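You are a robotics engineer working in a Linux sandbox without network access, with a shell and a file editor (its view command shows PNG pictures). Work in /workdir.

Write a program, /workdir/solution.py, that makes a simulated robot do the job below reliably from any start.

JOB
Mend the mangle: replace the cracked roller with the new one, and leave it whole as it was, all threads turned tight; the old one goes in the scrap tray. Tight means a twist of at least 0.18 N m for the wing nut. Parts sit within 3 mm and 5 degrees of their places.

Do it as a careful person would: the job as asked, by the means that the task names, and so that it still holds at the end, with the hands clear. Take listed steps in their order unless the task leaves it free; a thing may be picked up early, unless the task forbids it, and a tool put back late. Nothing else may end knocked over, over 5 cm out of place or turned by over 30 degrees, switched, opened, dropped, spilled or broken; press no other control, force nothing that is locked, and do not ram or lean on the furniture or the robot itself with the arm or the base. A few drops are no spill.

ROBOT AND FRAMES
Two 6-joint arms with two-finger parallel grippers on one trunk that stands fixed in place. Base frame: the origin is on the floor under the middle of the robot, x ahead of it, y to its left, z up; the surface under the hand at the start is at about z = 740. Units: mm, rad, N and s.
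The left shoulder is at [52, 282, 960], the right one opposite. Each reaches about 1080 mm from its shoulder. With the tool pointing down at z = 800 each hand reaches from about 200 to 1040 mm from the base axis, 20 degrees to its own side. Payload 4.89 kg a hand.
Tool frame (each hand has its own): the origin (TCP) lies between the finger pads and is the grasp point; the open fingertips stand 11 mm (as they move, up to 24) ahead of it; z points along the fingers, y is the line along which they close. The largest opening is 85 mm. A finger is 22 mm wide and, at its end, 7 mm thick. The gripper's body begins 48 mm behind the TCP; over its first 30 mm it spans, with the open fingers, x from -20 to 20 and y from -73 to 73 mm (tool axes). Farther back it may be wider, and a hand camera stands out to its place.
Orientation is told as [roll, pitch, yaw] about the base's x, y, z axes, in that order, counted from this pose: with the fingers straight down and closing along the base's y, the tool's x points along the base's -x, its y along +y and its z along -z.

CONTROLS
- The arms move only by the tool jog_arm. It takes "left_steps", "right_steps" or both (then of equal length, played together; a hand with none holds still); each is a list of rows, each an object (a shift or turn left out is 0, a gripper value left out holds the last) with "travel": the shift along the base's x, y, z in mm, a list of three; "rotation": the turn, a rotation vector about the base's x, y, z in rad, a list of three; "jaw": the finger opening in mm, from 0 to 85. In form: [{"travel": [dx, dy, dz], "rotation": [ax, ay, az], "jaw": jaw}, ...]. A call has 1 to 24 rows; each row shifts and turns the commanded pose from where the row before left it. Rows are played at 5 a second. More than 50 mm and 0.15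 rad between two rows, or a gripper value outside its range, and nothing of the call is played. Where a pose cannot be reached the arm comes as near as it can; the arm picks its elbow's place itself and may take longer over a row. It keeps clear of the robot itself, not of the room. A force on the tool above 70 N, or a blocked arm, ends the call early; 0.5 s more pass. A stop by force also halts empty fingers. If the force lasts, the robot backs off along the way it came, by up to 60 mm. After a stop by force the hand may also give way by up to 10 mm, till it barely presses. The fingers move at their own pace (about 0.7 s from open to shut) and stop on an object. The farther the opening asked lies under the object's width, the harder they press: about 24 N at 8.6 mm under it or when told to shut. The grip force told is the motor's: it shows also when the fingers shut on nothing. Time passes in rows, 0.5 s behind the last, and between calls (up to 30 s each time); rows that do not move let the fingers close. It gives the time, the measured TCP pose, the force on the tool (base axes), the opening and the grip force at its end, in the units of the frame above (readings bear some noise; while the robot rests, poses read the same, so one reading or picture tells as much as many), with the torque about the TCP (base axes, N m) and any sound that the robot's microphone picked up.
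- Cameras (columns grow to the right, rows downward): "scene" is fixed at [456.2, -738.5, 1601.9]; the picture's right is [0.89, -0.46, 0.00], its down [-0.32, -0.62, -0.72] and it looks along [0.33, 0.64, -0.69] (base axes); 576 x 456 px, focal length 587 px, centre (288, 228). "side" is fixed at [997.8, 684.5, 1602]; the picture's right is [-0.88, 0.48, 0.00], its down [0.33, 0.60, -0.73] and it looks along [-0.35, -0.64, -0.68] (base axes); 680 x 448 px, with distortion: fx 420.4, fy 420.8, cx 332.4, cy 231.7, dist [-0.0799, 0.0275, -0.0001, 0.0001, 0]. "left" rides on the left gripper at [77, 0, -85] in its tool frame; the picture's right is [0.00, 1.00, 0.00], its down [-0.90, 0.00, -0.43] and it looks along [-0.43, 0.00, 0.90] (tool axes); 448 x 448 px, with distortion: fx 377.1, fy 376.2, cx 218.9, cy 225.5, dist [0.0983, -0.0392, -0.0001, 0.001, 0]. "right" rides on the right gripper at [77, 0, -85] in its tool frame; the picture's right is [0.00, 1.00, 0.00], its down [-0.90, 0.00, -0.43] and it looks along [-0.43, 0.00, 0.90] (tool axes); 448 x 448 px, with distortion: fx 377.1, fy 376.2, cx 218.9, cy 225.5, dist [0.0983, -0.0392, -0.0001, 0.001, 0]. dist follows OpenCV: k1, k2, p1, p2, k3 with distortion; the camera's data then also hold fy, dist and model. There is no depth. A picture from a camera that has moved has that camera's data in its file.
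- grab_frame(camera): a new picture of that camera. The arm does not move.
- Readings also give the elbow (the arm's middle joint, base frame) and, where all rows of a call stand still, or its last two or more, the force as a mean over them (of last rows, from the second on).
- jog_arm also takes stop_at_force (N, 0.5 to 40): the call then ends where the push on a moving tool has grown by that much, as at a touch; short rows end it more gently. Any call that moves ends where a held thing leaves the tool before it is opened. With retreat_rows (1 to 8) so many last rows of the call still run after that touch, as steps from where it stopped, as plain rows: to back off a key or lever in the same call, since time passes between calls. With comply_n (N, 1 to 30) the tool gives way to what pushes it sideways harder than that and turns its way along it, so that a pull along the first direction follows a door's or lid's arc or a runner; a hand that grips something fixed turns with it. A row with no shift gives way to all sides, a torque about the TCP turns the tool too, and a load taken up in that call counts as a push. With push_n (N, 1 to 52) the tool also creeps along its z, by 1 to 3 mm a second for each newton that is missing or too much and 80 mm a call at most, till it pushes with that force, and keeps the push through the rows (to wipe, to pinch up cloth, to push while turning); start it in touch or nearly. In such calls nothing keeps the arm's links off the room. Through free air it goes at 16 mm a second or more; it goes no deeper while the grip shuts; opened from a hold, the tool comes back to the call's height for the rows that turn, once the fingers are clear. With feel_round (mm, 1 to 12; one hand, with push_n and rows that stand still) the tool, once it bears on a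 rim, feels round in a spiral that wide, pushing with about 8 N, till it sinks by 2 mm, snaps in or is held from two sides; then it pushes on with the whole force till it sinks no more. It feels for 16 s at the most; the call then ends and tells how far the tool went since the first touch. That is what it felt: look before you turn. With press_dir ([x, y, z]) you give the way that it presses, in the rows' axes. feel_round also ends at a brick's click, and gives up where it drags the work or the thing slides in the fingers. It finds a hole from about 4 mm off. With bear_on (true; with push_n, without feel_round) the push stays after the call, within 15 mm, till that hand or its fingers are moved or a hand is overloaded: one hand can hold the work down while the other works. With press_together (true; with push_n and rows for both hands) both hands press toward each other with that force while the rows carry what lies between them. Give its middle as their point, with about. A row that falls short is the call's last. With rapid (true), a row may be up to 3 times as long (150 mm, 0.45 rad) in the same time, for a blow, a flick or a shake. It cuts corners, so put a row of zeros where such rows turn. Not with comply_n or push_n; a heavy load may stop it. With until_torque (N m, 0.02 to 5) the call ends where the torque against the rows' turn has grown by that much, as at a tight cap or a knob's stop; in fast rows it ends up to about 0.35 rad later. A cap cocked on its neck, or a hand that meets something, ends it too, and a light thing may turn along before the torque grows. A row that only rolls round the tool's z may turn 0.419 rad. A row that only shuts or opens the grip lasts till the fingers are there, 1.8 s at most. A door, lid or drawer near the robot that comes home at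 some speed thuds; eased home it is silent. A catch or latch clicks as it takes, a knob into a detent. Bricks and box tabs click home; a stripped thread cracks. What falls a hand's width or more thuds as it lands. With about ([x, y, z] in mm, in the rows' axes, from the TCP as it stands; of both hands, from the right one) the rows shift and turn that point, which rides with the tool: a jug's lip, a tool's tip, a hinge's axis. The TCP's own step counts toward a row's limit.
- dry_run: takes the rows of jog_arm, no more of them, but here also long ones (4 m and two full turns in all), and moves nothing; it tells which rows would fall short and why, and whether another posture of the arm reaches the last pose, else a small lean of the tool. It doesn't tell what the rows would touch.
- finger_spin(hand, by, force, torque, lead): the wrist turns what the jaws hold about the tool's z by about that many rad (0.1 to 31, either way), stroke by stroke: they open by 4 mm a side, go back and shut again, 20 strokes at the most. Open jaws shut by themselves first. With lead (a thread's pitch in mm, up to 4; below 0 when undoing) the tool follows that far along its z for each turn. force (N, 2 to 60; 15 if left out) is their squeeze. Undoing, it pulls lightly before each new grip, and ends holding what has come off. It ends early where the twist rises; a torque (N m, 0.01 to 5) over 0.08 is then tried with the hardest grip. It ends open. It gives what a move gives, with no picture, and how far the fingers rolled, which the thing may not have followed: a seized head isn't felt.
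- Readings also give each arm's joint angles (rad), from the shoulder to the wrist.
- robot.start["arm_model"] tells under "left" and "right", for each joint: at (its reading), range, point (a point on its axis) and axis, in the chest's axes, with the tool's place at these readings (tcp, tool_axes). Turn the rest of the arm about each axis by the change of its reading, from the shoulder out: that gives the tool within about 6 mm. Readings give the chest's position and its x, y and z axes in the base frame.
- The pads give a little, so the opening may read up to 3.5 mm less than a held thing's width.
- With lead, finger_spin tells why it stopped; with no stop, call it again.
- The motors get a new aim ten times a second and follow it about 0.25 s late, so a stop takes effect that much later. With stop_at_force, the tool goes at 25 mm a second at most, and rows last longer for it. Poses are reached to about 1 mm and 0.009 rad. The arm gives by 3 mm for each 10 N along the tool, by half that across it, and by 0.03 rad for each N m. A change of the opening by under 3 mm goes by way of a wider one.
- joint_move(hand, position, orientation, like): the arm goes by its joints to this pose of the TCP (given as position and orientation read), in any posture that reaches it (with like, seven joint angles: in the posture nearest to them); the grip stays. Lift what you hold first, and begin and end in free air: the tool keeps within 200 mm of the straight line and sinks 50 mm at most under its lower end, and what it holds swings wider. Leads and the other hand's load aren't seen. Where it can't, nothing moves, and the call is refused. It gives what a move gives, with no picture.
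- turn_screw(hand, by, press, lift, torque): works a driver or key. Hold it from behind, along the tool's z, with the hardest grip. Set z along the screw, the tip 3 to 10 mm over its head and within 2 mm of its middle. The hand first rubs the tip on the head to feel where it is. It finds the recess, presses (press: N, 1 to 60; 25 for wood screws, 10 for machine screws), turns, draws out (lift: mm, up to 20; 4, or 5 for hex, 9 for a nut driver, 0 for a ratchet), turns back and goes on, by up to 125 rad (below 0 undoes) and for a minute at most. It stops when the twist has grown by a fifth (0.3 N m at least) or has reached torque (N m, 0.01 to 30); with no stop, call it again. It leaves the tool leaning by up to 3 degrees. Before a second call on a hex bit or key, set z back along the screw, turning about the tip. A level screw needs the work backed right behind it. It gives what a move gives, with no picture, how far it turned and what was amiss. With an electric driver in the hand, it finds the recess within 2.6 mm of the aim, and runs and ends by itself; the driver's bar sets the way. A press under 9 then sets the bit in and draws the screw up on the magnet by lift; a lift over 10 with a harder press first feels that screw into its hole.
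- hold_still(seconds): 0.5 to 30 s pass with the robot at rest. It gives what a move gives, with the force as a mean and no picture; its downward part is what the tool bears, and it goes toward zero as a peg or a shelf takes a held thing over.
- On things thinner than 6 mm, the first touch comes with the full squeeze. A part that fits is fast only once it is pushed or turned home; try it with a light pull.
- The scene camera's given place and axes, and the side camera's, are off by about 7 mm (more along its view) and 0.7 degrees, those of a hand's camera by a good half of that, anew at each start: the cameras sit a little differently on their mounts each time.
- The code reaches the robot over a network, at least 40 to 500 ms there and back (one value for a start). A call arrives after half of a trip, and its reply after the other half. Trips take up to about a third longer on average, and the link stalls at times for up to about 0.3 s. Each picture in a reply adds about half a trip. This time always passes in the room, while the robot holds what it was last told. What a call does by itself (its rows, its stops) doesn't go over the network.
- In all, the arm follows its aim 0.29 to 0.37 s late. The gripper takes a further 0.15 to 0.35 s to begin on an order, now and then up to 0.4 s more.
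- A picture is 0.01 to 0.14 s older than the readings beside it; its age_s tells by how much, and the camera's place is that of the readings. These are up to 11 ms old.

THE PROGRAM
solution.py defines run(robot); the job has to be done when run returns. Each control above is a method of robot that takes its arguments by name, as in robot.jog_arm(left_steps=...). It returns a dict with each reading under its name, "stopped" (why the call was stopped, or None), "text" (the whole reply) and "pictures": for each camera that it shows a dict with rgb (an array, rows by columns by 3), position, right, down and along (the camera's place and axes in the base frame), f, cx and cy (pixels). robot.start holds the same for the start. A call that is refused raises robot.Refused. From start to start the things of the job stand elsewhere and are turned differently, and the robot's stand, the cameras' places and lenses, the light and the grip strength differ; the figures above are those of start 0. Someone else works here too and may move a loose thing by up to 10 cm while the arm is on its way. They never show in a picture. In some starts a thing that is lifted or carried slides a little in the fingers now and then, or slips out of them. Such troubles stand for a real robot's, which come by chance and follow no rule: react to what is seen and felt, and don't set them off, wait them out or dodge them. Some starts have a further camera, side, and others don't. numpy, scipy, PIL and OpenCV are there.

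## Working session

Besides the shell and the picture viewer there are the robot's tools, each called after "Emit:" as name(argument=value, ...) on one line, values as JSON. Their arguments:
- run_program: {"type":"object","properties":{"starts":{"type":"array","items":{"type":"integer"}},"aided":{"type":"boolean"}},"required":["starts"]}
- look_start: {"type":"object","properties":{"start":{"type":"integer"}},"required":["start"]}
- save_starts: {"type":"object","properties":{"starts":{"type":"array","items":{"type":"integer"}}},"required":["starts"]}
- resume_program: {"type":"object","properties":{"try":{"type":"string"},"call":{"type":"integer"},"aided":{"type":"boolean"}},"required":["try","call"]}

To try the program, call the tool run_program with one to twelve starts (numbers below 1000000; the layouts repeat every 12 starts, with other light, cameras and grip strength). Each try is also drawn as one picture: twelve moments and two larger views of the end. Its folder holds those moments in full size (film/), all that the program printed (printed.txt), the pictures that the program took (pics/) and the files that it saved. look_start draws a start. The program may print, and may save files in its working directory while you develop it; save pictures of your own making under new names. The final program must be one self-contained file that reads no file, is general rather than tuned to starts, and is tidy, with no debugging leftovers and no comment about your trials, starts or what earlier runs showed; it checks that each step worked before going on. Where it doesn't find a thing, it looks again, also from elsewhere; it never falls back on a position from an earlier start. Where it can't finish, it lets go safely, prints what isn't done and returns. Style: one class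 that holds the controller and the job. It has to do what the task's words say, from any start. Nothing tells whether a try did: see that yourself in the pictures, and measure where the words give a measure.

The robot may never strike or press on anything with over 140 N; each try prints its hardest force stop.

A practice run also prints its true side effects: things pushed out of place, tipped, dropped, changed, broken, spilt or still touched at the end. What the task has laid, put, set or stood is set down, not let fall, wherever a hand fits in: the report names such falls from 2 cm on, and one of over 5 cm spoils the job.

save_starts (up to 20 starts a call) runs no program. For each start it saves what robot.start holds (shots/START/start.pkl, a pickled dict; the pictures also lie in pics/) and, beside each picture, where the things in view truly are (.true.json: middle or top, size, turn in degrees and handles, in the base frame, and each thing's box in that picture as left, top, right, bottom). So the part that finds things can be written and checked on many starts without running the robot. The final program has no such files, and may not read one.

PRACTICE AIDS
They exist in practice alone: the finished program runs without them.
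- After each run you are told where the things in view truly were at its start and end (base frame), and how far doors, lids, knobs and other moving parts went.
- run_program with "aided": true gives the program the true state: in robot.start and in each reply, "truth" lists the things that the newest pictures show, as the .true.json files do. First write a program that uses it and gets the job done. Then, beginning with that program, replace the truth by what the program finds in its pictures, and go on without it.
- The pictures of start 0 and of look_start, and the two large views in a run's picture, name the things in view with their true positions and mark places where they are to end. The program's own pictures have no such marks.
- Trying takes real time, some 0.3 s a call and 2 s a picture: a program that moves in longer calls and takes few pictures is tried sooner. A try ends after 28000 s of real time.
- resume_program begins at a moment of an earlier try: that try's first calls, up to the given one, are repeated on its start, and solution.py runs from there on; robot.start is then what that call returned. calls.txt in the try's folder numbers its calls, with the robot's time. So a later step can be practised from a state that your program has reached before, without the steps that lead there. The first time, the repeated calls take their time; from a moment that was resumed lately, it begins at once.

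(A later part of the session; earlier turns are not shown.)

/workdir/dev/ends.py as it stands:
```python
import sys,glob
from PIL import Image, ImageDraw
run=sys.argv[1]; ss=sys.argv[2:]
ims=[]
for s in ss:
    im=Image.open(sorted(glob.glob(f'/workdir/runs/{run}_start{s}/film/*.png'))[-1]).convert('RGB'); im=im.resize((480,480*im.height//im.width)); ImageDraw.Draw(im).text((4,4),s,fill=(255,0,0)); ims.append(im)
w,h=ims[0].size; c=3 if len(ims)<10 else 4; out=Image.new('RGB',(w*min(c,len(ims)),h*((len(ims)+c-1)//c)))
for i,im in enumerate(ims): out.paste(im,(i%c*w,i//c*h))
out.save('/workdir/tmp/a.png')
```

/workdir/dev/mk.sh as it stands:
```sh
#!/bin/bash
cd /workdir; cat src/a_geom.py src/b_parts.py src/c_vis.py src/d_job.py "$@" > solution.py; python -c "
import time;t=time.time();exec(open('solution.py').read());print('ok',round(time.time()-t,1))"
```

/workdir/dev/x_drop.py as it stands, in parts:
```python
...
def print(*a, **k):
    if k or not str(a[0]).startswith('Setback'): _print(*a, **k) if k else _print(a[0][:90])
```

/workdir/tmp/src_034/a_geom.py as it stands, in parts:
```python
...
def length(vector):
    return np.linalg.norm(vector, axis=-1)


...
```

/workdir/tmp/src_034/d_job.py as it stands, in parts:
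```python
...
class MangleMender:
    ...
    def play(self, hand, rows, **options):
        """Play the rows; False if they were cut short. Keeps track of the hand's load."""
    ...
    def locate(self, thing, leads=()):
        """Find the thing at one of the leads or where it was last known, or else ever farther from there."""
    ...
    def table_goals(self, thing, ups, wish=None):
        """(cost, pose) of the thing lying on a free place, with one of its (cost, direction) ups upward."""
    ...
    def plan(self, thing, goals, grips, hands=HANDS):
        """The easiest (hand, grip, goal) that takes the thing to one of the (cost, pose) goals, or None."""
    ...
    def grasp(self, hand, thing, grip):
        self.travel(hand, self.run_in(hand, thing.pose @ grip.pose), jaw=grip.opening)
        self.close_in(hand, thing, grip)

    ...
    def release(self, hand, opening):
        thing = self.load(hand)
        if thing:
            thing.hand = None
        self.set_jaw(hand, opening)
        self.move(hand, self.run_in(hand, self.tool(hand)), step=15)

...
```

Emit:
run_program(starts=[156,157,158,159,160,161,162,163,164,165,166,167])

```text
start 156: the program ran to its end; ended at 1301 s after 702 calls; force stops 0; side effects: none; picture: runs/035_start156/film.png
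truly, at the start (base frame, mm): new roller middle [727.0, 363.0, 765.0], turned 6.0 degrees; bearing block middle [744.0, 112.0, 870.0], turned -90.0 degrees; bearing block middle [744.0, -112.0, 870.0], turned -90.0 degrees; leaf spring middle [744.0, 0.0, 902.0], turned -90.0 degrees; top bar middle [744.0, 0.0, 923.0], turned -90.0 degrees; wing nut middle [726.0, 112.0, 942.0], turned -90.0 degrees; wing nut middle [762.0, -112.0, 942.0], turned -90.0 degrees; cracked roller middle [744.0, 0.0, 843.0], turned -90.0 degrees; scrap top [874.0, -310.0, 744.0], turned -90.0 degrees; mangle crank middle [744.0, -9.0, 798.0], turned to 0.0 degrees (shut 0.0, open 360.0)
truly, at the end (base frame, mm): new roller middle [744.0, 0.0, 843.0], turned -90.0 degrees; bearing block middle [744.0, 112.0, 870.0], turned -90.0 degrees; bearing block middle [744.0, -113.0, 870.0], turned -90.0 degrees; leaf spring middle [744.0, -1.0, 902.0], turned -90.0 degrees; top bar middle [744.0, 0.0, 923.0], turned -90.0 degrees; wing nut middle [726.0, 112.0, 942.0], turned 43.0 degrees; wing nut middle [762.0, -112.0, 942.0], turned -128.0 degrees; cracked roller middle [872.0, -310.0, 765.0], turned -90.0 degrees; scrap top [874.0, -310.0, 744.0], turned -90.0 degrees
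truly, parts that move: mangle crank turns from 0 (shut) to 360 (open) degrees: 0 at the start, 0 to 0 on the way, 0 at the end
The mangle is mended.

start 157: the program ran to its end; ended at 1528 s after 779 calls; force stops 0; side effects: none; picture: runs/035_start157/film.png
truly, at the start (base frame, mm): new roller middle [749.0, 163.0, 761.0], turned -20.0 degrees; bearing block middle [794.0, 62.0, 870.0], turned -90.0 degrees; bearing block middle [794.0, -162.0, 870.0], turned -90.0 degrees; leaf spring middle [794.0, -50.0, 902.0], turned -90.0 degrees; top bar middle [794.0, -50.0, 923.0], turned -90.0 degrees; wing nut middle [776.0, 62.0, 942.0], turned -90.0 degrees; wing nut middle [812.0, -162.0, 942.0], turned -90.0 degrees; cracked roller middle [794.0, -50.0, 843.0], turned -90.0 degrees; scrap top [924.0, -360.0, 744.0], turned -90.0 degrees
truly, at the end (base frame, mm): new roller middle [793.0, -51.0, 842.0], turned -90.0 degrees; bearing block middle [795.0, 62.0, 869.0], turned -90.0 degrees; bearing block middle [794.0, -161.0, 869.0], turned -90.0 degrees; leaf spring middle [795.0, -51.0, 901.0], turned -90.0 degrees; top bar middle [794.0, -50.0, 923.0], turned -90.0 degrees; wing nut middle [776.0, 62.0, 942.0], turned 40.0 degrees; wing nut middle [812.0, -162.0, 942.0], turned -115.0 degrees; cracked roller middle [922.0, -360.0, 765.0], turned -90.0 degrees; scrap top [924.0, -360.0, 744.0], turned -90.0 degrees
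truly, parts that move: mangle crank turns from 0 (shut) to 360 (open) degrees: 0 at the start, 0 to 0 on the way, 0 at the end
Setback: the cracked roller slipped.
Setback: the new roller slipped.
Setback: the bearing block is no longer where it was.
Setback: the top bar slipped.
The mangle is mended.

start 158: the program ran to its end; ended at 1594 s after 706 calls; force stops 0; side effects: none; picture: runs/035_start158/film.png
truly, at the start (base frame, mm): new roller middle [718.0, 373.0, 761.0], turned 105.0 degrees; bearing block middle [794.0, 162.0, 870.0], turned -90.0 degrees; bearing block middle [794.0, -62.0, 870.0], turned -90.0 degrees; leaf spring middle [794.0, 50.0, 902.0], turned -90.0 degrees; top bar middle [794.0, 50.0, 923.0], turned -90.0 degrees; wing nut middle [776.0, 162.0, 942.0], turned -90.0 degrees; wing nut middle [812.0, -62.0, 942.0], turned -90.0 degrees; cracked roller middle [794.0, 50.0, 843.0], turned -90.0 degrees; scrap top [924.0, -260.0, 744.0], turned -90.0 degrees
truly, at the end (base frame, mm): new roller middle [793.0, 50.0, 843.0], turned 90.0 degrees; bearing block middle [795.0, 161.0, 870.0], turned -90.0 degrees; bearing block middle [795.0, -62.0, 870.0], turned -90.0 degrees; leaf spring middle [794.0, 51.0, 902.0], turned -90.0 degrees; top bar middle [793.0, 49.0, 923.0], turned -90.0 degrees; wing nut middle [776.0, 162.0, 942.0], turned 43.0 degrees; wing nut middle [812.0, -62.0, 942.0], turned -111.0 degrees; cracked roller middle [918.0, -258.0, 765.0], turned -90.0 degrees; scrap top [925.0, -260.0, 744.0], turned -90.0 degrees
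truly, parts that move: mangle crank turns from 0 (shut) to 360 (open) degrees: 0 at the start, 0 to 0 on the way, 0 at the end
Setback: the top bar slipped.
Setback: the bearing block slipped.
The mangle is mended.

start 159: the program ran to its end; ended at 1304 s after 697 calls; force stops 0; side effects: none; picture: runs/035_start159/film.png
truly, at the start (base frame, mm): new roller middle [1000.0, 303.0, 765.0], turned -24.0 degrees; bearing block middle [794.0, 62.0, 870.0], turned -90.0 degrees; bearing block middle [794.0, -162.0, 870.0], turned -90.0 degrees; leaf spring middle [794.0, -50.0, 902.0], turned -90.0 degrees; top bar middle [794.0, -50.0, 923.0], turned -90.0 degrees; wing nut middle [776.0, 62.0, 942.0], turned -90.0 degrees; wing nut middle [812.0, -162.0, 942.0], turned -90.0 degrees; cracked roller middle [794.0, -50.0, 843.0], turned -90.0 degrees; scrap top [924.0, -360.0, 744.0], turned -90.0 degrees
truly, at the end (base frame, mm): new roller middle [795.0, -50.0, 842.0], turned -90.0 degrees; bearing block middle [795.0, 61.0, 869.0], turned -90.0 degrees; bearing block middle [795.0, -161.0, 869.0], turned -90.0 degrees; leaf spring middle [795.0, -51.0, 901.0], turned -90.0 degrees; top bar middle [794.0, -50.0, 923.0], turned -90.0 degrees; wing nut middle [776.0, 62.0, 942.0], turned 35.0 degrees; wing nut middle [812.0, -162.0, 942.0], turned -116.0 degrees; cracked roller middle [922.0, -359.0, 765.0], turned -90.0 degrees; scrap top [924.0, -360.0, 744.0], turned -90.0 degrees
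truly, parts that move: mangle crank turns from 0 (shut) to 360 (open) degrees: 0 at the start, 0 to 0 on the way, 0 at the end
The mangle is mended.

start 160: the program ran to its end; ended at 1434 s after 703 calls; force stops 0; side effects: none; picture: runs/035_start160/film.png
truly, at the start (base frame, mm): new roller middle [941.0, 333.0, 761.0], turned -80.0 degrees; bearing block middle [744.0, 62.0, 870.0], turned -90.0 degrees; bearing block middle [744.0, -162.0, 870.0], turned -90.0 degrees; leaf spring middle [744.0, -50.0, 902.0], turned -90.0 degrees; top bar middle [744.0, -50.0, 923.0], turned -90.0 degrees; wing nut middle [726.0, 62.0, 942.0], turned -90.0 degrees; wing nut middle [762.0, -162.0, 942.0], turned -90.0 degrees; cracked roller middle [744.0, -50.0, 843.0], turned -90.0 degrees; scrap top [874.0, -360.0, 744.0], turned -90.0 degrees
truly, at the end (base frame, mm): new roller middle [744.0, -49.0, 843.0], turned -90.0 degrees; bearing block middle [744.0, -162.0, 869.0], turned -90.0 degrees; leaf spring middle [743.0, -52.0, 902.0], turned -90.0 degrees; top bar middle [743.0, -50.0, 923.0], turned -90.0 degrees; wing nut middle [726.0, 62.0, 942.0], turned 24.0 degrees; wing nut middle [762.0, -162.0, 942.0], turned -118.0 degrees; cracked roller middle [873.0, -360.0, 765.0], turned -90.0 degrees; scrap top [874.0, -360.0, 744.0], turned -90.0 degrees
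truly, parts that move: mangle crank turns from 0 (shut) to 360 (open) degrees: 0 at the start, 0 to 0 on the way, 0 at the end
The mangle is mended.

start 161: the program ran to its end; ended at 1454 s after 718 calls; force stops 0; side effects: none; picture: runs/035_start161/film.png
truly, at the start (base frame, mm): new roller middle [850.0, 205.0, 761.0], turned -111.0 degrees; bearing block middle [694.0, 262.0, 870.0], turned -90.0 degrees; bearing block middle [694.0, 38.0, 870.0], turned -90.0 degrees; leaf spring middle [694.0, 150.0, 902.0], turned -90.0 degrees; top bar middle [694.0, 150.0, 923.0], turned -90.0 degrees; wing nut middle [676.0, 262.0, 942.0], turned -90.0 degrees; wing nut middle [712.0, 38.0, 942.0], turned -90.0 degrees; cracked roller middle [694.0, 150.0, 843.0], turned -90.0 degrees; scrap top [824.0, -160.0, 744.0], turned -90.0 degrees; mangle crank middle [694.0, 141.0, 798.0], turned to 0.0 degrees (shut 0.0, open 360.0)
truly, at the end (base frame, mm): new roller middle [695.0, 149.0, 843.0], turned -90.0 degrees; bearing block middle [694.0, 37.0, 870.0], turned -90.0 degrees; leaf spring middle [693.0, 150.0, 902.0], turned -90.0 degrees; top bar middle [693.0, 150.0, 923.0], turned -90.0 degrees; wing nut middle [676.0, 262.0, 942.0], turned 53.0 degrees; wing nut middle [712.0, 38.0, 942.0], turned -99.0 degrees; cracked roller middle [821.0, -160.0, 765.0], turned -90.0 degrees; scrap top [824.0, -160.0, 744.0], turned -90.0 degrees
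truly, parts that move: mangle crank turns from 0 (shut) to 360 (open) degrees: 0 at the start, 0 to 0 on the way, 0 at the end
The mangle is mended.

start 162: the program ran to its end; ended at 1692 s after 748 calls; force stops 0; side effects: none; picture: runs/035_start162/film.png
truly, at the start (base frame, mm): new roller middle [724.0, 155.0, 761.0], turned 35.0 degrees; bearing block middle [794.0, 62.0, 870.0], turned -90.0 degrees; bearing block middle [794.0, -162.0, 870.0], turned -90.0 degrees; leaf spring middle [794.0, -50.0, 902.0], turned -90.0 degrees; top bar middle [794.0, -50.0, 923.0], turned -90.0 degrees; wing nut middle [776.0, 62.0, 942.0], turned -90.0 degrees; wing nut middle [812.0, -162.0, 942.0], turned -90.0 degrees; cracked roller middle [794.0, -50.0, 843.0], turned -90.0 degrees; scrap top [924.0, -360.0, 744.0], turned -90.0 degrees
truly, at the end (base frame, mm): new roller middle [795.0, -52.0, 842.0], turned 90.0 degrees; bearing block middle [794.0, 61.0, 869.0], turned -90.0 degrees; bearing block middle [794.0, -162.0, 869.0], turned -90.0 degrees; leaf spring middle [794.0, -49.0, 901.0], turned -90.0 degrees; top bar middle [794.0, -50.0, 923.0], turned -90.0 degrees; wing nut middle [776.0, 62.0, 942.0], turned 41.0 degrees; wing nut middle [812.0, -162.0, 942.0], turned -115.0 degrees; cracked roller middle [921.0, -360.0, 765.0], turned -90.0 degrees; scrap top [924.0, -360.0, 744.0], turned -90.0 degrees
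truly, parts that move: mangle crank turns from 0 (shut) to 360 (open) degrees: 0 at the start, 0 to 0 on the way, 0 at the end
Setback: the top bar slipped.
The mangle is mended.

start 163: the program ran to its end; ended at 1637 s after 748 calls; force stops 0; side effects: none; picture: runs/035_start163/film.png
truly, at the start (base frame, mm): new roller middle [754.0, 267.0, 761.0], turned 60.0 degrees; bearing block middle [594.0, 262.0, 870.0], turned -90.0 degrees; bearing block middle [594.0, 38.0, 870.0], turned -90.0 degrees; leaf spring middle [594.0, 150.0, 902.0], turned -90.0 degrees; top bar middle [594.0, 150.0, 923.0], turned -90.0 degrees; wing nut middle [576.0, 262.0, 942.0], turned -90.0 degrees; wing nut middle [612.0, 38.0, 942.0], turned -90.0 degrees; cracked roller middle [594.0, 150.0, 843.0], turned -90.0 degrees; scrap top [724.0, -160.0, 744.0], turned -90.0 degrees
truly, at the end (base frame, mm): new roller middle [593.0, 152.0, 842.0], turned 90.0 degrees; bearing block middle [595.0, 262.0, 869.0], turned -90.0 degrees; bearing block middle [594.0, 39.0, 869.0], turned -90.0 degrees; leaf spring middle [594.0, 150.0, 901.0], turned -90.0 degrees; top bar middle [593.0, 150.0, 923.0], turned -90.0 degrees; wing nut middle [576.0, 262.0, 942.0], turned 55.0 degrees; wing nut middle [612.0, 38.0, 942.0], turned -93.0 degrees; cracked roller middle [722.0, -161.0, 765.0], turned -90.0 degrees
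truly, parts that move: mangle crank turns from 0 (shut) to 360 (open) degrees: 0 at the start, 0 to 0 on the way, 0 at the end
The mangle is mended.

start 164: the program ran to its end; ended at 1428 s after 693 calls; force stops 0; side effects: none; picture: runs/035_start164/film.png
truly, at the start (base frame, mm): new roller middle [692.0, 486.0, 761.0], turned -32.0 degrees; bearing block middle [694.0, 262.0, 870.0], turned -90.0 degrees; bearing block middle [694.0, 38.0, 870.0], turned -90.0 degrees; top bar middle [694.0, 150.0, 923.0], turned -90.0 degrees; wing nut middle [676.0, 262.0, 942.0], turned -90.0 degrees; wing nut middle [712.0, 38.0, 942.0], turned -90.0 degrees; cracked roller middle [694.0, 150.0, 843.0], turned -90.0 degrees; scrap top [824.0, -160.0, 744.0], turned -90.0 degrees; mangle crank middle [694.0, 141.0, 798.0], turned to 0.0 degrees (shut 0.0, open 360.0)
truly, at the end (base frame, mm): new roller middle [693.0, 149.0, 843.0], turned -90.0 degrees; bearing block middle [694.0, 263.0, 869.0], turned -90.0 degrees; bearing block middle [695.0, 37.0, 869.0], turned -90.0 degrees; top bar middle [694.0, 150.0, 923.0], turned -90.0 degrees; wing nut middle [676.0, 262.0, 942.0], turned 55.0 degrees; wing nut middle [712.0, 38.0, 942.0], turned -105.0 degrees; cracked roller middle [822.0, -159.0, 765.0], turned -90.0 degrees; scrap top [824.0, -160.0, 744.0], turned -90.0 degrees
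truly, parts that move: mangle crank turns from 0 (shut) to 360 (open) degrees: 0 at the start, 0 to 0 on the way, 0 at the end
The mangle is mended.

start 165: the program ran to its end; ended at 1503 s after 741 calls; force stops 0; side effects: none; picture: runs/035_start165/film.png
truly, at the start (base frame, mm): new roller middle [776.0, 452.0, 764.0], turned -166.0 degrees; bearing block middle [744.0, 262.0, 870.0], turned -90.0 degrees; bearing block middle [744.0, 38.0, 870.0], turned -90.0 degrees; leaf spring middle [744.0, 150.0, 902.0], turned -90.0 degrees; top bar middle [744.0, 150.0, 923.0], turned -90.0 degrees; wing nut middle [726.0, 262.0, 942.0], turned -90.0 degrees; wing nut middle [762.0, 38.0, 942.0], turned -90.0 degrees; cracked roller middle [744.0, 150.0, 843.0], turned -90.0 degrees; scrap top [874.0, -160.0, 744.0], turned -90.0 degrees
truly, at the end (base frame, mm): new roller middle [744.0, 151.0, 842.0], turned -90.0 degrees; bearing block middle [744.0, 262.0, 869.0], turned -90.0 degrees; top bar middle [744.0, 150.0, 923.0], turned -90.0 degrees; wing nut middle [726.0, 262.0, 942.0], turned 51.0 degrees; wing nut middle [762.0, 38.0, 942.0], turned -102.0 degrees; cracked roller middle [872.0, -162.0, 765.0], turned -90.0 degrees; scrap top [874.0, -160.0, 744.0], turned -90.0 degrees
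truly, parts that move: mangle crank turns from 0 (shut) to 360 (open) degrees: 0 at the start, 0 to 0 on the way, 0 at the end
Setback: the wing nut slipped.
Setback: the top bar slipped.
Setback: the leaf spring slipped.
Setback: the new roller slipped.
The mangle is mended.

start 166: the program ran to its end; ended at 1630 s after 814 calls; force stops 0; side effects: none; picture: runs/035_start166/film.png
truly, at the start (base frame, mm): new roller middle [880.0, 469.0, 764.0], turned 0.0 degrees; bearing block middle [794.0, 262.0, 870.0], turned -90.0 degrees; bearing block middle [794.0, 38.0, 870.0], turned -90.0 degrees; leaf spring middle [794.0, 150.0, 902.0], turned -90.0 degrees; top bar middle [794.0, 150.0, 923.0], turned -90.0 degrees; wing nut middle [776.0, 262.0, 942.0], turned -90.0 degrees; wing nut middle [812.0, 38.0, 942.0], turned -90.0 degrees; cracked roller middle [794.0, 150.0, 843.0], turned -90.0 degrees; scrap top [924.0, -160.0, 744.0], turned -90.0 degrees
truly, at the end (base frame, mm): new roller middle [794.0, 150.0, 842.0], turned -90.0 degrees; bearing block middle [795.0, 263.0, 869.0], turned 90.0 degrees; bearing block middle [795.0, 39.0, 869.0], turned -90.0 degrees; top bar middle [794.0, 149.0, 923.0], turned -90.0 degrees; wing nut middle [776.0, 262.0, 942.0], turned 53.0 degrees; wing nut middle [812.0, 38.0, 942.0], turned 38.0 degrees; cracked roller middle [920.0, -160.0, 765.0], turned -90.0 degrees; scrap top [924.0, -160.0, 744.0], turned -90.0 degrees
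truly, parts that move: mangle crank turns from 0 (shut) to 360 (open) degrees: 0 at the start, 0 to 0 on the way, 0 at the end
Setback: the bearing block is no longer where it was.
Setback: the bearing block slipped.
The mangle is mended.

start 167: the program ran to its end; ended at 1288 s after 688 calls; force stops 0; side effects: none; picture: runs/035_start167/film.png
truly, at the start (base frame, mm): new roller middle [817.0, 290.0, 760.0], turned 93.0 degrees; bearing block middle [744.0, 162.0, 870.0], turned -90.0 degrees; bearing block middle [744.0, -62.0, 870.0], turned -90.0 degrees; leaf spring middle [744.0, 50.0, 902.0], turned -90.0 degrees; top bar middle [744.0, 50.0, 923.0], turned -90.0 degrees; wing nut middle [726.0, 162.0, 942.0], turned -90.0 degrees; wing nut middle [762.0, -62.0, 942.0], turned -90.0 degrees; cracked roller middle [744.0, 50.0, 843.0], turned -90.0 degrees; scrap top [874.0, -260.0, 744.0], turned -90.0 degrees; mangle crank middle [744.0, 41.0, 798.0], turned to 0.0 degrees (shut 0.0, open 360.0)
truly, at the end (base frame, mm): new roller middle [744.0, 50.0, 842.0], turned 90.0 degrees; bearing block middle [745.0, 162.0, 869.0], turned -90.0 degrees; bearing block middle [745.0, -63.0, 869.0], turned -90.0 degrees; leaf spring middle [744.0, 49.0, 901.0], turned -90.0 degrees; top bar middle [743.0, 49.0, 923.0], turned -90.0 degrees; wing nut middle [726.0, 162.0, 942.0], turned 43.0 degrees; wing nut middle [762.0, -62.0, 942.0], turned -109.0 degrees; cracked roller middle [871.0, -261.0, 765.0], turned -90.0 degrees; scrap top [874.0, -260.0, 744.0], turned -90.0 degrees
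truly, parts that move: mangle crank turns from 0 (shut) to 360 (open) degrees: 0 at the start, 0 to 0 on the way, 0 at the end
The mangle is mended.
```

```bash
cd /workdir && export OMP_NUM_THREADS=1 && grep -n "bearing block" runs/035_start166/log.txt | cut -c1-210; grep -h tighten runs/035_start*/log.txt | awk '{print $2,$5}' | tr '\n' ' '; python dev/ends.py 035 156 157 158 159 160 161 162 163 164 165 166 167
```

```text
85:== 606s c289 p40 cpu51 see_to bearing block take_off
90:    622s c298 p43 cpu57 locate bearing block [793.5, 37.7, 869.0] yaw90.6 tilt0.5  sup 0.00
91:    622s c300 p43 cpu60 plan bearing block ('left', 29, '[793.3, 37.6, 896.0] yaw90.6 tilt179.5', '->', '[620.0, -90.0, 785.1] yaw90.0 tilt180.0')
92:    630s c302 p44 cpu60 confirm bearing block [793.5, 38.0, 869.2] yaw90.1 tilt0.6  sup 0.74
93:    637s c306 p45 cpu60 confirm bearing block [793.5, 38.1, 869.1] yaw90.0 tilt0.7  sup 0.80
94:    640s c308 p45 cpu60 close_in bearing block [793.5, 38.1, 869.1] yaw90.0 tilt0.7 
95:    644s c309 p45 cpu60 lift bearing block [793.8, 38.5, 941.6] yaw89.9 tilt0.8 
97:    656s c313 p45 cpu60 set_down bearing block [619.8, -90.2, 759.3] yaw90.4 tilt0.2 
99:    665s c318 p46 cpu61 locate bearing block [619.1, -90.3, 758.1] yaw91.3 tilt0.0  sup 0.87
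100:== 665s c318 p46 cpu61 see_to bearing block take_off
102:    673s c322 p47 cpu61 locate bearing block [793.8, 261.8, 869.1] yaw91.2 tilt0.3  sup 0.76
103:    673s c324 p47 cpu64 plan bearing block ('left', 29, '[793.7, 261.9, 896.1] yaw91.2 tilt179.7', '->', '[600.0, 390.0, 785.1] yaw90.0 tilt180.0')
104:    680s c326 p48 cpu64 confirm bearing block [793.7, 262.1, 869.4] yaw90.4 tilt0.3  sup 0.77
105:    685s c329 p49 cpu64 confirm bearing block [793.8, 262.1, 869.2] yaw90.2 tilt0.8  sup 0.70
106:    688s c331 p49 cpu64 close_in bearing block [793.8, 262.1, 869.2] yaw90.2 tilt0.8 
107:    692s c332 p49 cpu64 lift bearing block [793.8, 261.6, 940.9] yaw90.0 tilt0.5 
109:    704s c336 p49 cpu64 set_down bearing block [600.4, 390.9, 758.1] yaw90.0 tilt0.2 
111:    707s c339 p50 cpu65 locate bearing block [599.6, 390.6, 758.1] yaw90.4 tilt0.0  sup 0.83
145:== 849s c408 p64 cpu75 see_to bearing block put_in
147:    855s c411 p65 cpu76 locate bearing block [599.7, 391.0, 758.1] yaw90.4 tilt0.0  sup 0.83
148:    855s c413 p65 cpu76 plan bearing block ('left', 29, '[599.7, 391.0, 785.1] yaw90.4 tilt180.0', '->', '[793.9, 262.1, 896.1] yaw90.0 tilt180.0')
149:    858s c415 p66 cpu76 confirm bearing block [600.0, 390.9, 758.1] yaw90.1 tilt0.0  sup 0.89
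150:  SETBACK 866s c420 p67 cpu76 confirm bearing block the bearing block is no longer where it was
154:    883s c430 p69 cpu81 locate bearing block [692.1, 369.9, 758.1] yaw84.8 tilt0.0  sup 0.16
155:    883s c432 p69 cpu81 plan bearing block ('left', 29, '[692.1, 369.9, 785.1] yaw84.8 tilt180.0', '->', '[793.9, 262.1, 896.1] yaw90.0 tilt180.0')
156:    888s c434 p70 cpu81 confirm bearing block [692.2, 369.9, 758.1] yaw84.8 tilt0.0  sup 0.89
157:    895s c438 p71 cpu81 confirm bearing block [692.2, 369.9, 758.1] yaw84.9 tilt0.0  sup 0.93
158:    899s c440 p71 cpu81 close_in bearing block [692.2, 369.9, 758.1] yaw84.9 tilt0.0 
159:    900s c441 p71 cpu81 lift bearing block [692.6, 369.1, 765.5] yaw85.2 tilt0.3 
161:  SETBACK 905s c443 p71 cpu81 lower_into_seat bearing block the bearing block slipped
164:    921s c452 p73 cpu86 locate bearing block [681.9, 347.9, 753.7] yaw130.4 tilt90.0  sup 0.27
165:    921s c452 p73 cpu86 plan bearing block None
166:    921s c452 p73 cpu86 plan bearing block None
167:    921s c454 p73 cpu86 plan bearing block ('left', 28, '[600.0, 407.9, 775.6] yaw-180.0 tilt135.0', '->', '[578.1, 390.0, 776.0] yaw90.0 tilt135.0')
168:    921s c456 p73 cpu87 plan bearing block ('left', 28, '[591.0, 405.5, 775.6] yaw-150.0 tilt135.0', '->', '[578.1, 390.0, 776.0] yaw90.0 tilt135.0')
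169:    921s c458 p73 cpu87 plan bearing block ('left', 28, '[584.5, 398.9, 775.6] yaw-120.0 tilt135.0', '->', '[578.1, 390.0, 776.0] yaw90.0 tilt135.0')
170:    921s c460 p73 cpu87 plan bearing block ('left', 28, '[582.1, 390.0, 775.6] yaw90.0 tilt135.0', '->', '[600.0, 411.9, 776.0] yaw-180.0 tilt135.0')
171:    921s c462 p73 cpu87 plan bearing block ('left', 28, '[687.2, 341.9, 779.7] yaw41.8 tilt180.0', '->', '[600.0, 398.0, 779.7] yaw-180.0 tilt180.0')
172:    929s c464 p74 cpu87 confirm bearing block [682.3, 347.4, 753.7] yaw-38.4 tilt90.0  sup 0.80
173:    934s c467 p75 cpu88 confirm bearing block [682.4, 347.3, 753.7] yaw2.0 tilt90.0  sup 0.79
174:    938s c469 p75 cpu88 close_in bearing block [682.4, 347.3, 753.7] yaw2.0 tilt90.0 
175:    940s c470 p75 cpu88 lift bearing block [682.1, 347.2, 761.2] yaw-103.9 tilt89.9 
177:    953s c474 p75 cpu88 set_down bearing block [599.9, 389.3, 753.8] yaw-44.8 tilt90.1 
179:    956s c477 p76 cpu88 locate bearing block [599.6, 388.5, 753.7] yaw-141.7 tilt90.0  sup 0.82
180:    956s c477 p76 cpu88 plan bearing block None
181:    956s c479 p76 cpu88 plan bearing block ('left', 28, '[599.4, 406.4, 775.6] yaw-179.4 tilt135.0', '->', '[578.1, 390.0, 776.0] yaw90.0 tilt135.0')
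182:    962s c481 p77 cpu89 confirm bearing block [599.6, 388.2, 753.7] yaw91.4 tilt90.0  sup 0.83
183:    970s c486 p78 cpu89 confirm bearing block [599.7, 388.0, 753.7] yaw92.8 tilt90.0  sup 0.54
184:    974s c488 p78 cpu89 close_in bearing block [599.7, 388.0, 753.7] yaw92.8 tilt90.0 
185:    975s c489 p78 cpu89 lift bearing block [600.2, 387.8, 762.6] yaw89.7 tilt89.7 
187:    988s c493 p78 cpu89 set_down bearing block [599.0, 390.4, 758.7] yaw0.1 tilt0.5 
189:    992s c497 p79 cpu89 locate bearing block [598.5, 390.5, 758.1] yaw0.2 tilt0.0  sup 0.86
190:    992s c499 p79 cpu89 plan bearing block ('left', 29, '[598.5, 390.5, 785.1] yaw0.2 tilt180.0', '->', '[793.9, 262.1, 896.1] yaw90.0 tilt180.0')
191:    997s c501 p80 cpu89 confirm bearing block [598.4, 390.3, 758.1] yaw0.4 tilt0.0  sup 0.89
192:    1005s c506 p81 cpu89 confirm bearing block [598.3, 390.3, 758.1] yaw0.4 tilt0.0  sup 0.89
193:    1009s c508 p81 cpu89 close_in bearing block [598.3, 390.3, 758.1] yaw0.4 tilt0.0 
194:    1010s c509 p81 cpu89 lift bearing block [598.6, 390.5, 765.7] yaw0.4 tilt0.2 
195:    1020s c514 p83 cpu90 measure_load bearing block [793.7, 261.9, 971.1] yaw90.2 tilt2.2  sup 0.76
197:    1033s c519 p83 cpu90 lower_into_seat bearing block [794.6, 262.6, 867.6] yaw90.1 tilt0.5 
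199:    1045s c526 p84 cpu91 locate bearing block [793.8, 262.9, 869.1] yaw90.3 tilt1.4  sup 0.76
200:== 1045s c526 p84 cpu91 see_to bearing block put_in
202:    1052s c530 p85 cpu91 locate bearing block [619.3, -90.3, 758.1] yaw91.2 tilt0.0  sup 0.88
203:    1056s c534 p85 cpu91 plan bearing block ('left', 29, '[619.3, -90.3, 785.1] yaw91.2 tilt180.0', '->', '[794.1, 38.1, 896.1] yaw90.0 tilt180.0')
204:    1061s c536 p86 cpu91 confirm bearing block [619.7, -90.2, 758.1] yaw90.8 tilt0.0  sup 0.92
205:    1069s c541 p87 cpu92 confirm bearing block [619.6, -90.3, 758.1] yaw90.7 tilt0.0  sup 0.93
206:    1073s c543 p87 cpu92 close_in bearing block [619.6, -90.3, 758.1] yaw90.7 tilt0.0 
207:    1075s c544 p87 cpu92 lift bearing block [620.2, -90.8, 765.3] yaw90.8 tilt0.1 
208:    1083s c549 p89 cpu92 measure_load bearing block [793.8, 38.7, 973.5] yaw90.2 tilt2.1  sup 0.73
210:    1097s c554 p89 cpu92 lower_into_seat bearing block [794.7, 38.6, 867.5] yaw90.1 tilt0.3 
212:    1106s c560 p90 cpu93 locate bearing block [794.0, 38.5, 869.1] yaw90.1 tilt1.3  sup 0.76
True 0.41] True 0.41] True 0.4] True 0.44] True 0.45] True 0.45] True 0.45] True 0.41] True 0.43] True 0.45] True 0.42] True 0.41] True 0.37] True 0.36] True 0.41] True 0.36] True 0.41] True 0.47] True 0.39] True 0.44] True 0.47] True 0.39] True 0.37] True 0.4] 
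```

View /workdir/tmp/a.png

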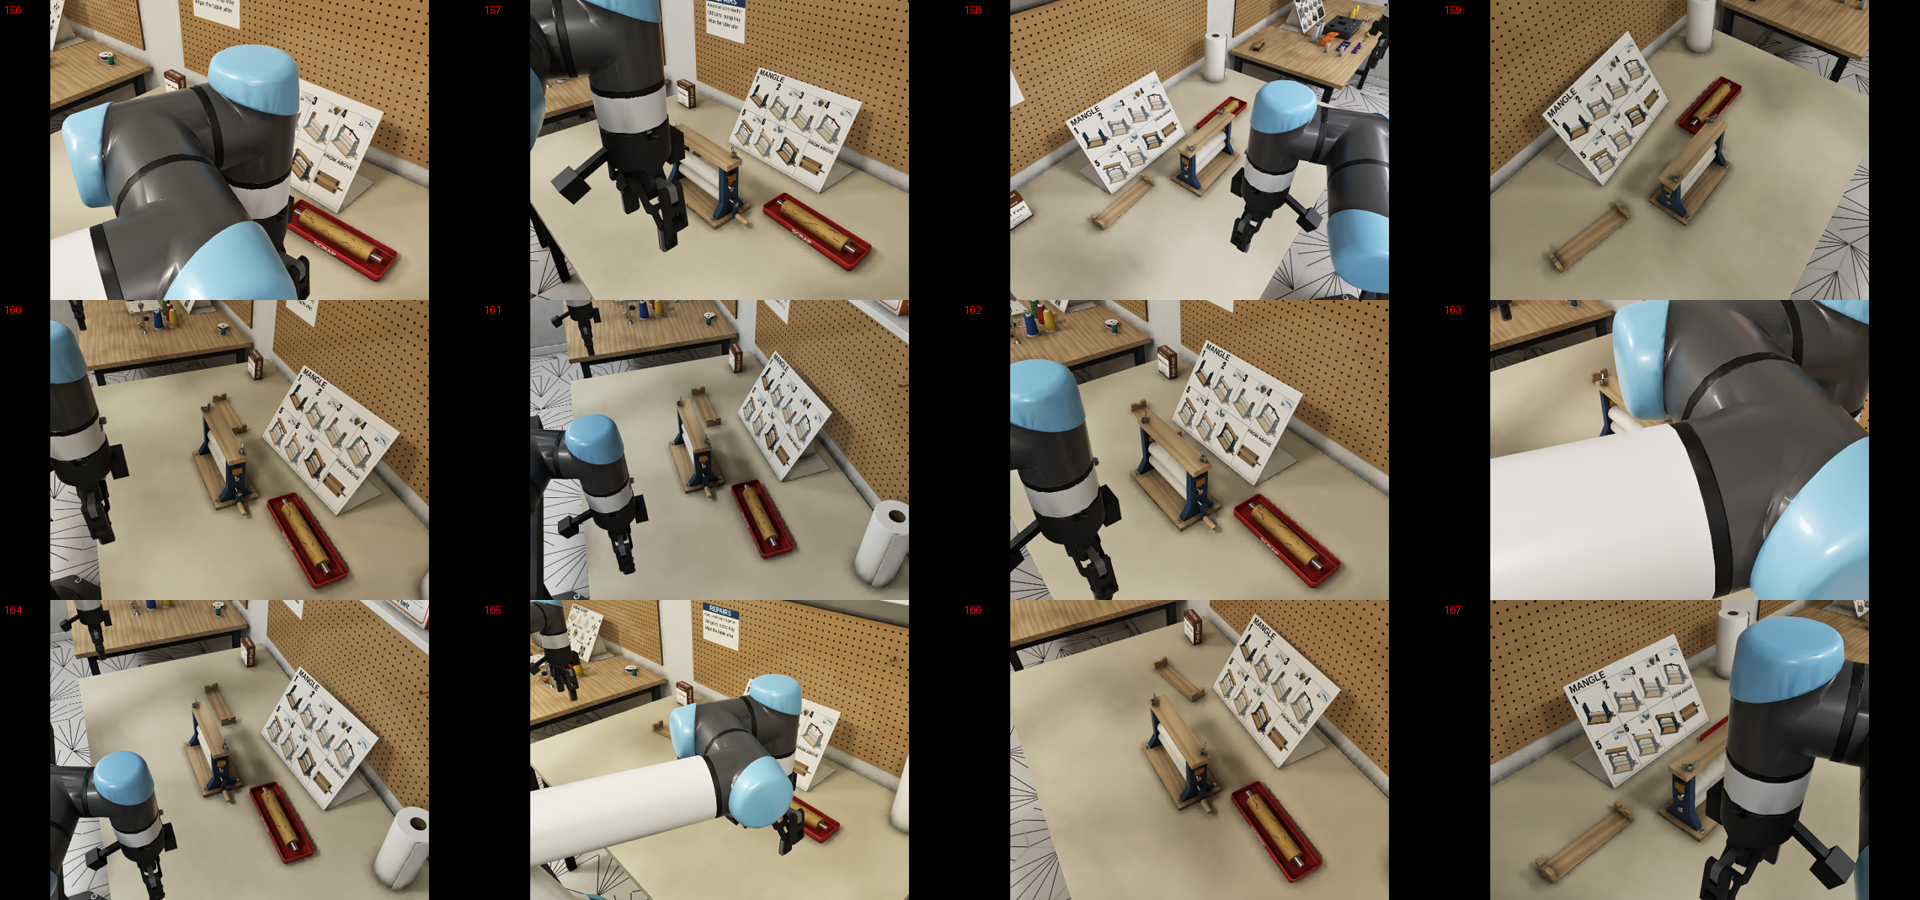

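```bash
cd /workdir; echo ---; grep -h -o -E "heard[^']*" runs/03[345]_start*/log.txt | sed -E 's/[0-9.]+/N/g' | sort | uniq -c | sort -rn | head; ls dev
```

```text
---
     10 heard: thud
base.py
cal.pkl
crop.py
dims.py
e1.py
e10.py
e2.py
e3.py
e4.py
e5.py
e6.py
e7.py
e8.py
e9.py
ed.py
ends.py
hook.py
lg
lib.py
marks.py
mk.sh
off.py
res.py
sheet.py
slips.py
t1.py
t2.py
t3.py
t4.py
t5.py
t6.py
t_129.py
t_bare.py
t_chain.py
t_col.py
t_fall.py
t_far.py
t_find.py
t_intray.py
t_last.py
t_leads.py
t_load.py
t_load2.py
t_load3.py
t_marks.py
t_near.py
t_par.py
t_park.py
t_ph.py
t_plan.py
t_s76.py
t_side.py
t_snap.py
t_survey.py
t_tray.py
why.py
x_drop.py
x_feel.py
x_flip.py
x_layout.py
x_torque.py
```

```bash
cd /workdir && cat dev/x_torque.py; cat dev/res.py; grep -l "TQ\|torq" runs/*/log.txt | head
```

```text
def _extra(job):
    def mend():
        job.survey()
        for nut, sign, n in ((job.nuts[1], 1, 36), (job.nuts[0], -1, 60)):
            job.locate(nut)
            hand, grip, goal = job.plan(nut, job.table_goals(nut, [(0, Z)]), nut.fitting_grips)
            job.grasp(hand, nut, grip); nut.hand = None
            for sg in ([sign] * n + ([-sign] * 70 if sign > 0 else [])):
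                job.play(hand, [{"rotation": [0, 0, 0.05 * sg]}]); a = [job.state[hand + '_moment'][2]]; txt = job.state['text']
                for _ in range(3):
                    job.state = job.robot.hold_still(seconds=0.5); a.append(job.state[hand + '_moment'][2]); txt += job.state['text']
                _log('TQ', hand, job.state[hand + '_orientation'][2], job.opening(hand), job.state[hand + '_grip_force'], a)
                if abs(a[-1]) > (1.5 if sign < 0 else 0.4) or 'heard' in txt: break
            job.release(hand, 48); job.locate(nut)
    job.mend = mend
# usage: python dev/res.py RUN CALL [extra.py]  -> builds solution.py resuming at the locate that began after call CALL
import sys,pickle,zlib,base64,os
from types import SimpleNamespace
d='/workdir/runs/'+sys.argv[1]; h=open(d+'/states.pkl','rb')
while True:
    x=pickle.load(h)
    if x[0]=='locate' and x[1]>=int(sys.argv[2]): break
print('resume at call',x[1],'stage',x[3]['stage'])
first=pickle.load(open(d+'/rec.pkl','rb'))
if 'arm_model' not in first: first=pickle.load(open('/workdir/shots/0/start.pkl','rb'))
for p in first['pictures'].values(): p['rgb']=None
open('/workdir/tmp/resume.py','w').write('_RESUME=%r\n'%base64.b64encode(zlib.compress(pickle.dumps((dict(first),x)))))
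os.system('/workdir/dev/mk.sh dev/hook.py tmp/resume.py '+' '.join(sys.argv[3:]))
runs/013_start0/log.txt
runs/016_start1/log.txt
runs/017_start0/log.txt
runs/018_start25/log.txt
runs/018_start29/log.txt
runs/018_start32/log.txt
runs/018_start33/log.txt
runs/020_start33/log.txt
runs/021_start24/log.txt
runs/021_start37/log.txt
```

```bash
cd /workdir && cat > dev/x_still.py <<'E'
def _extra(job):
    def yaw(nut):
        job.locate(nut)
        c = [x for x in job.robot.truth if x['name'] == 'wing nut']
        return min(c, key=lambda x: length(np.array(x['centre']) - nut.pose[:3, 3]))['yaw'] if c else None
    def mend():
        for nut in job.nuts:
            for sg, lim in ((-1, 0.21), (1, 9)):
                before = yaw(nut)
                hand, grip, goal = job.plan(nut, job.table_goals(nut, [(0, Z)]), nut.fitting_grips)
                job.grasp(hand, nut, grip); nut.hand = None
                a = []
                for _ in range(26):
                    job.play(hand, [{"rotation": [0, 0, 0.04 * sg]}]); a.append(job.state[hand + '_moment'][2])
                    if len(a) > 1 and min(a[-2:]) > lim: break
                job.release(hand, 48)
                print(hand, 'on' if sg < 0 else 'back', 'yaw', before, '->', yaw(nut), a)
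    job.mend = mend
E
grep "==" runs/035_start167/log.txt | tail -2; python dev/res.py 035_start167 $(grep "==" runs/035_start167/log.txt | tail -1 | sed -E 's/.* c([0-9]+) .*/\1/') dev/x_still.py
```

```text
== 1103s c593 p88 cpu72 see_to wing nut screw_on
== 1280s c681 p94 cpu74 see_to cracked roller scrap
ok 0.7
resume at call 681 stage 14
```

Emit:
resume_program(try="035_start167", call=681, aided=true)

```text
start 167: the program ran to its end; ended at 1442 s after 135 calls; force stops 0; side effects: none; picture: runs/036_start167/film.png
truly, at the start (base frame, mm): new roller middle [817.0, 290.0, 760.0], turned 93.0 degrees; bearing block middle [744.0, 162.0, 870.0], turned -90.0 degrees; bearing block middle [744.0, -62.0, 870.0], turned -90.0 degrees; leaf spring middle [744.0, 50.0, 902.0], turned -90.0 degrees; top bar middle [744.0, 50.0, 923.0], turned -90.0 degrees; wing nut middle [726.0, 162.0, 942.0], turned -90.0 degrees; wing nut middle [762.0, -62.0, 942.0], turned -90.0 degrees; cracked roller middle [744.0, 50.0, 843.0], turned -90.0 degrees; scrap top [874.0, -260.0, 744.0], turned -90.0 degrees; mangle crank middle [744.0, 41.0, 798.0], turned to 0.0 degrees (shut 0.0, open 360.0)
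truly, at the end (base frame, mm): new roller middle [744.0, 50.0, 842.0], turned 90.0 degrees; bearing block middle [745.0, 162.0, 869.0], turned -90.0 degrees; bearing block middle [745.0, -63.0, 869.0], turned -90.0 degrees; leaf spring middle [744.0, 49.0, 901.0], turned -90.0 degrees; top bar middle [743.0, 49.0, 923.0], turned -90.0 degrees; wing nut middle [726.0, 162.0, 943.0], turned 99.0 degrees; wing nut middle [762.0, -62.0, 943.0], turned -53.0 degrees; cracked roller middle [871.0, -261.0, 765.0], turned -90.0 degrees; scrap top [874.0, -260.0, 744.0], turned -90.0 degrees; mangle crank middle [744.0, 41.0, 798.0], turned to 0.0 degrees (shut 0.0, open 360.0); scrap tray middle [874.0, -260.0, 752.0], turned -90.0 degrees; leaflet middle [1062.0, -12.0, 873.0], turned -90.0 degrees
truly, parts that move: mangle crank turns from 0 (shut) to 360 (open) degrees: 0 at the start, 0 to 0 on the way, 0 at the end
left on yaw 43.0 -> 40.0 [0.48, 0.49]
left back yaw 40.0 -> 99.0 [-0.41, -0.42, -0.31, -0.33, -0.28, -0.26, -0.24, -0.21, -0.17, -0.11, -0.14, -0.09, -0.09, -0.11, -0.08, -0.09, -0.04, -0.04, -0.03, -0.04, -0.08, -0.02, -0.03, -0.08, -0.04, -0.02]
right on yaw -109.0 -> -112.0 [0.4, 0.47]
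right back yaw -112.0 -> -53.0 [-0.37, -0.43, -0.34, -0.29, -0.28, -0.22, -0.16, -0.18, -0.16, -0.15, -0.07, -0.1, -0.13, -0.05, -0.09, -0.07, -0.08, -0.04, -0.06, -0.04, -0.06, -0.03, -0.05, -0.01, -0.03, -0.03]
```

```bash
cd /workdir && dev/mk.sh && wc -l solution.py && grep -n -i -E "open\(|pickle|truth|debug|trial|todo|print\(" solution.py; grep -c "^class " solution.py; md5sum solution.py; cp solution.py tmp/final_037.py
```

```text
ok 1.1
1707 solution.py
1669:                print(f"Setback: {setback}.")
1680:                print(f"Setback: {setback}.")
1697:            print("The mangle is mended.")
1699:            print(f"Stopped: {reason}. Not done: {'; '.join(step[0] for step in steps)}.")
2
6bfab487a33ba2cf60d97fd52c337043  solution.py
```

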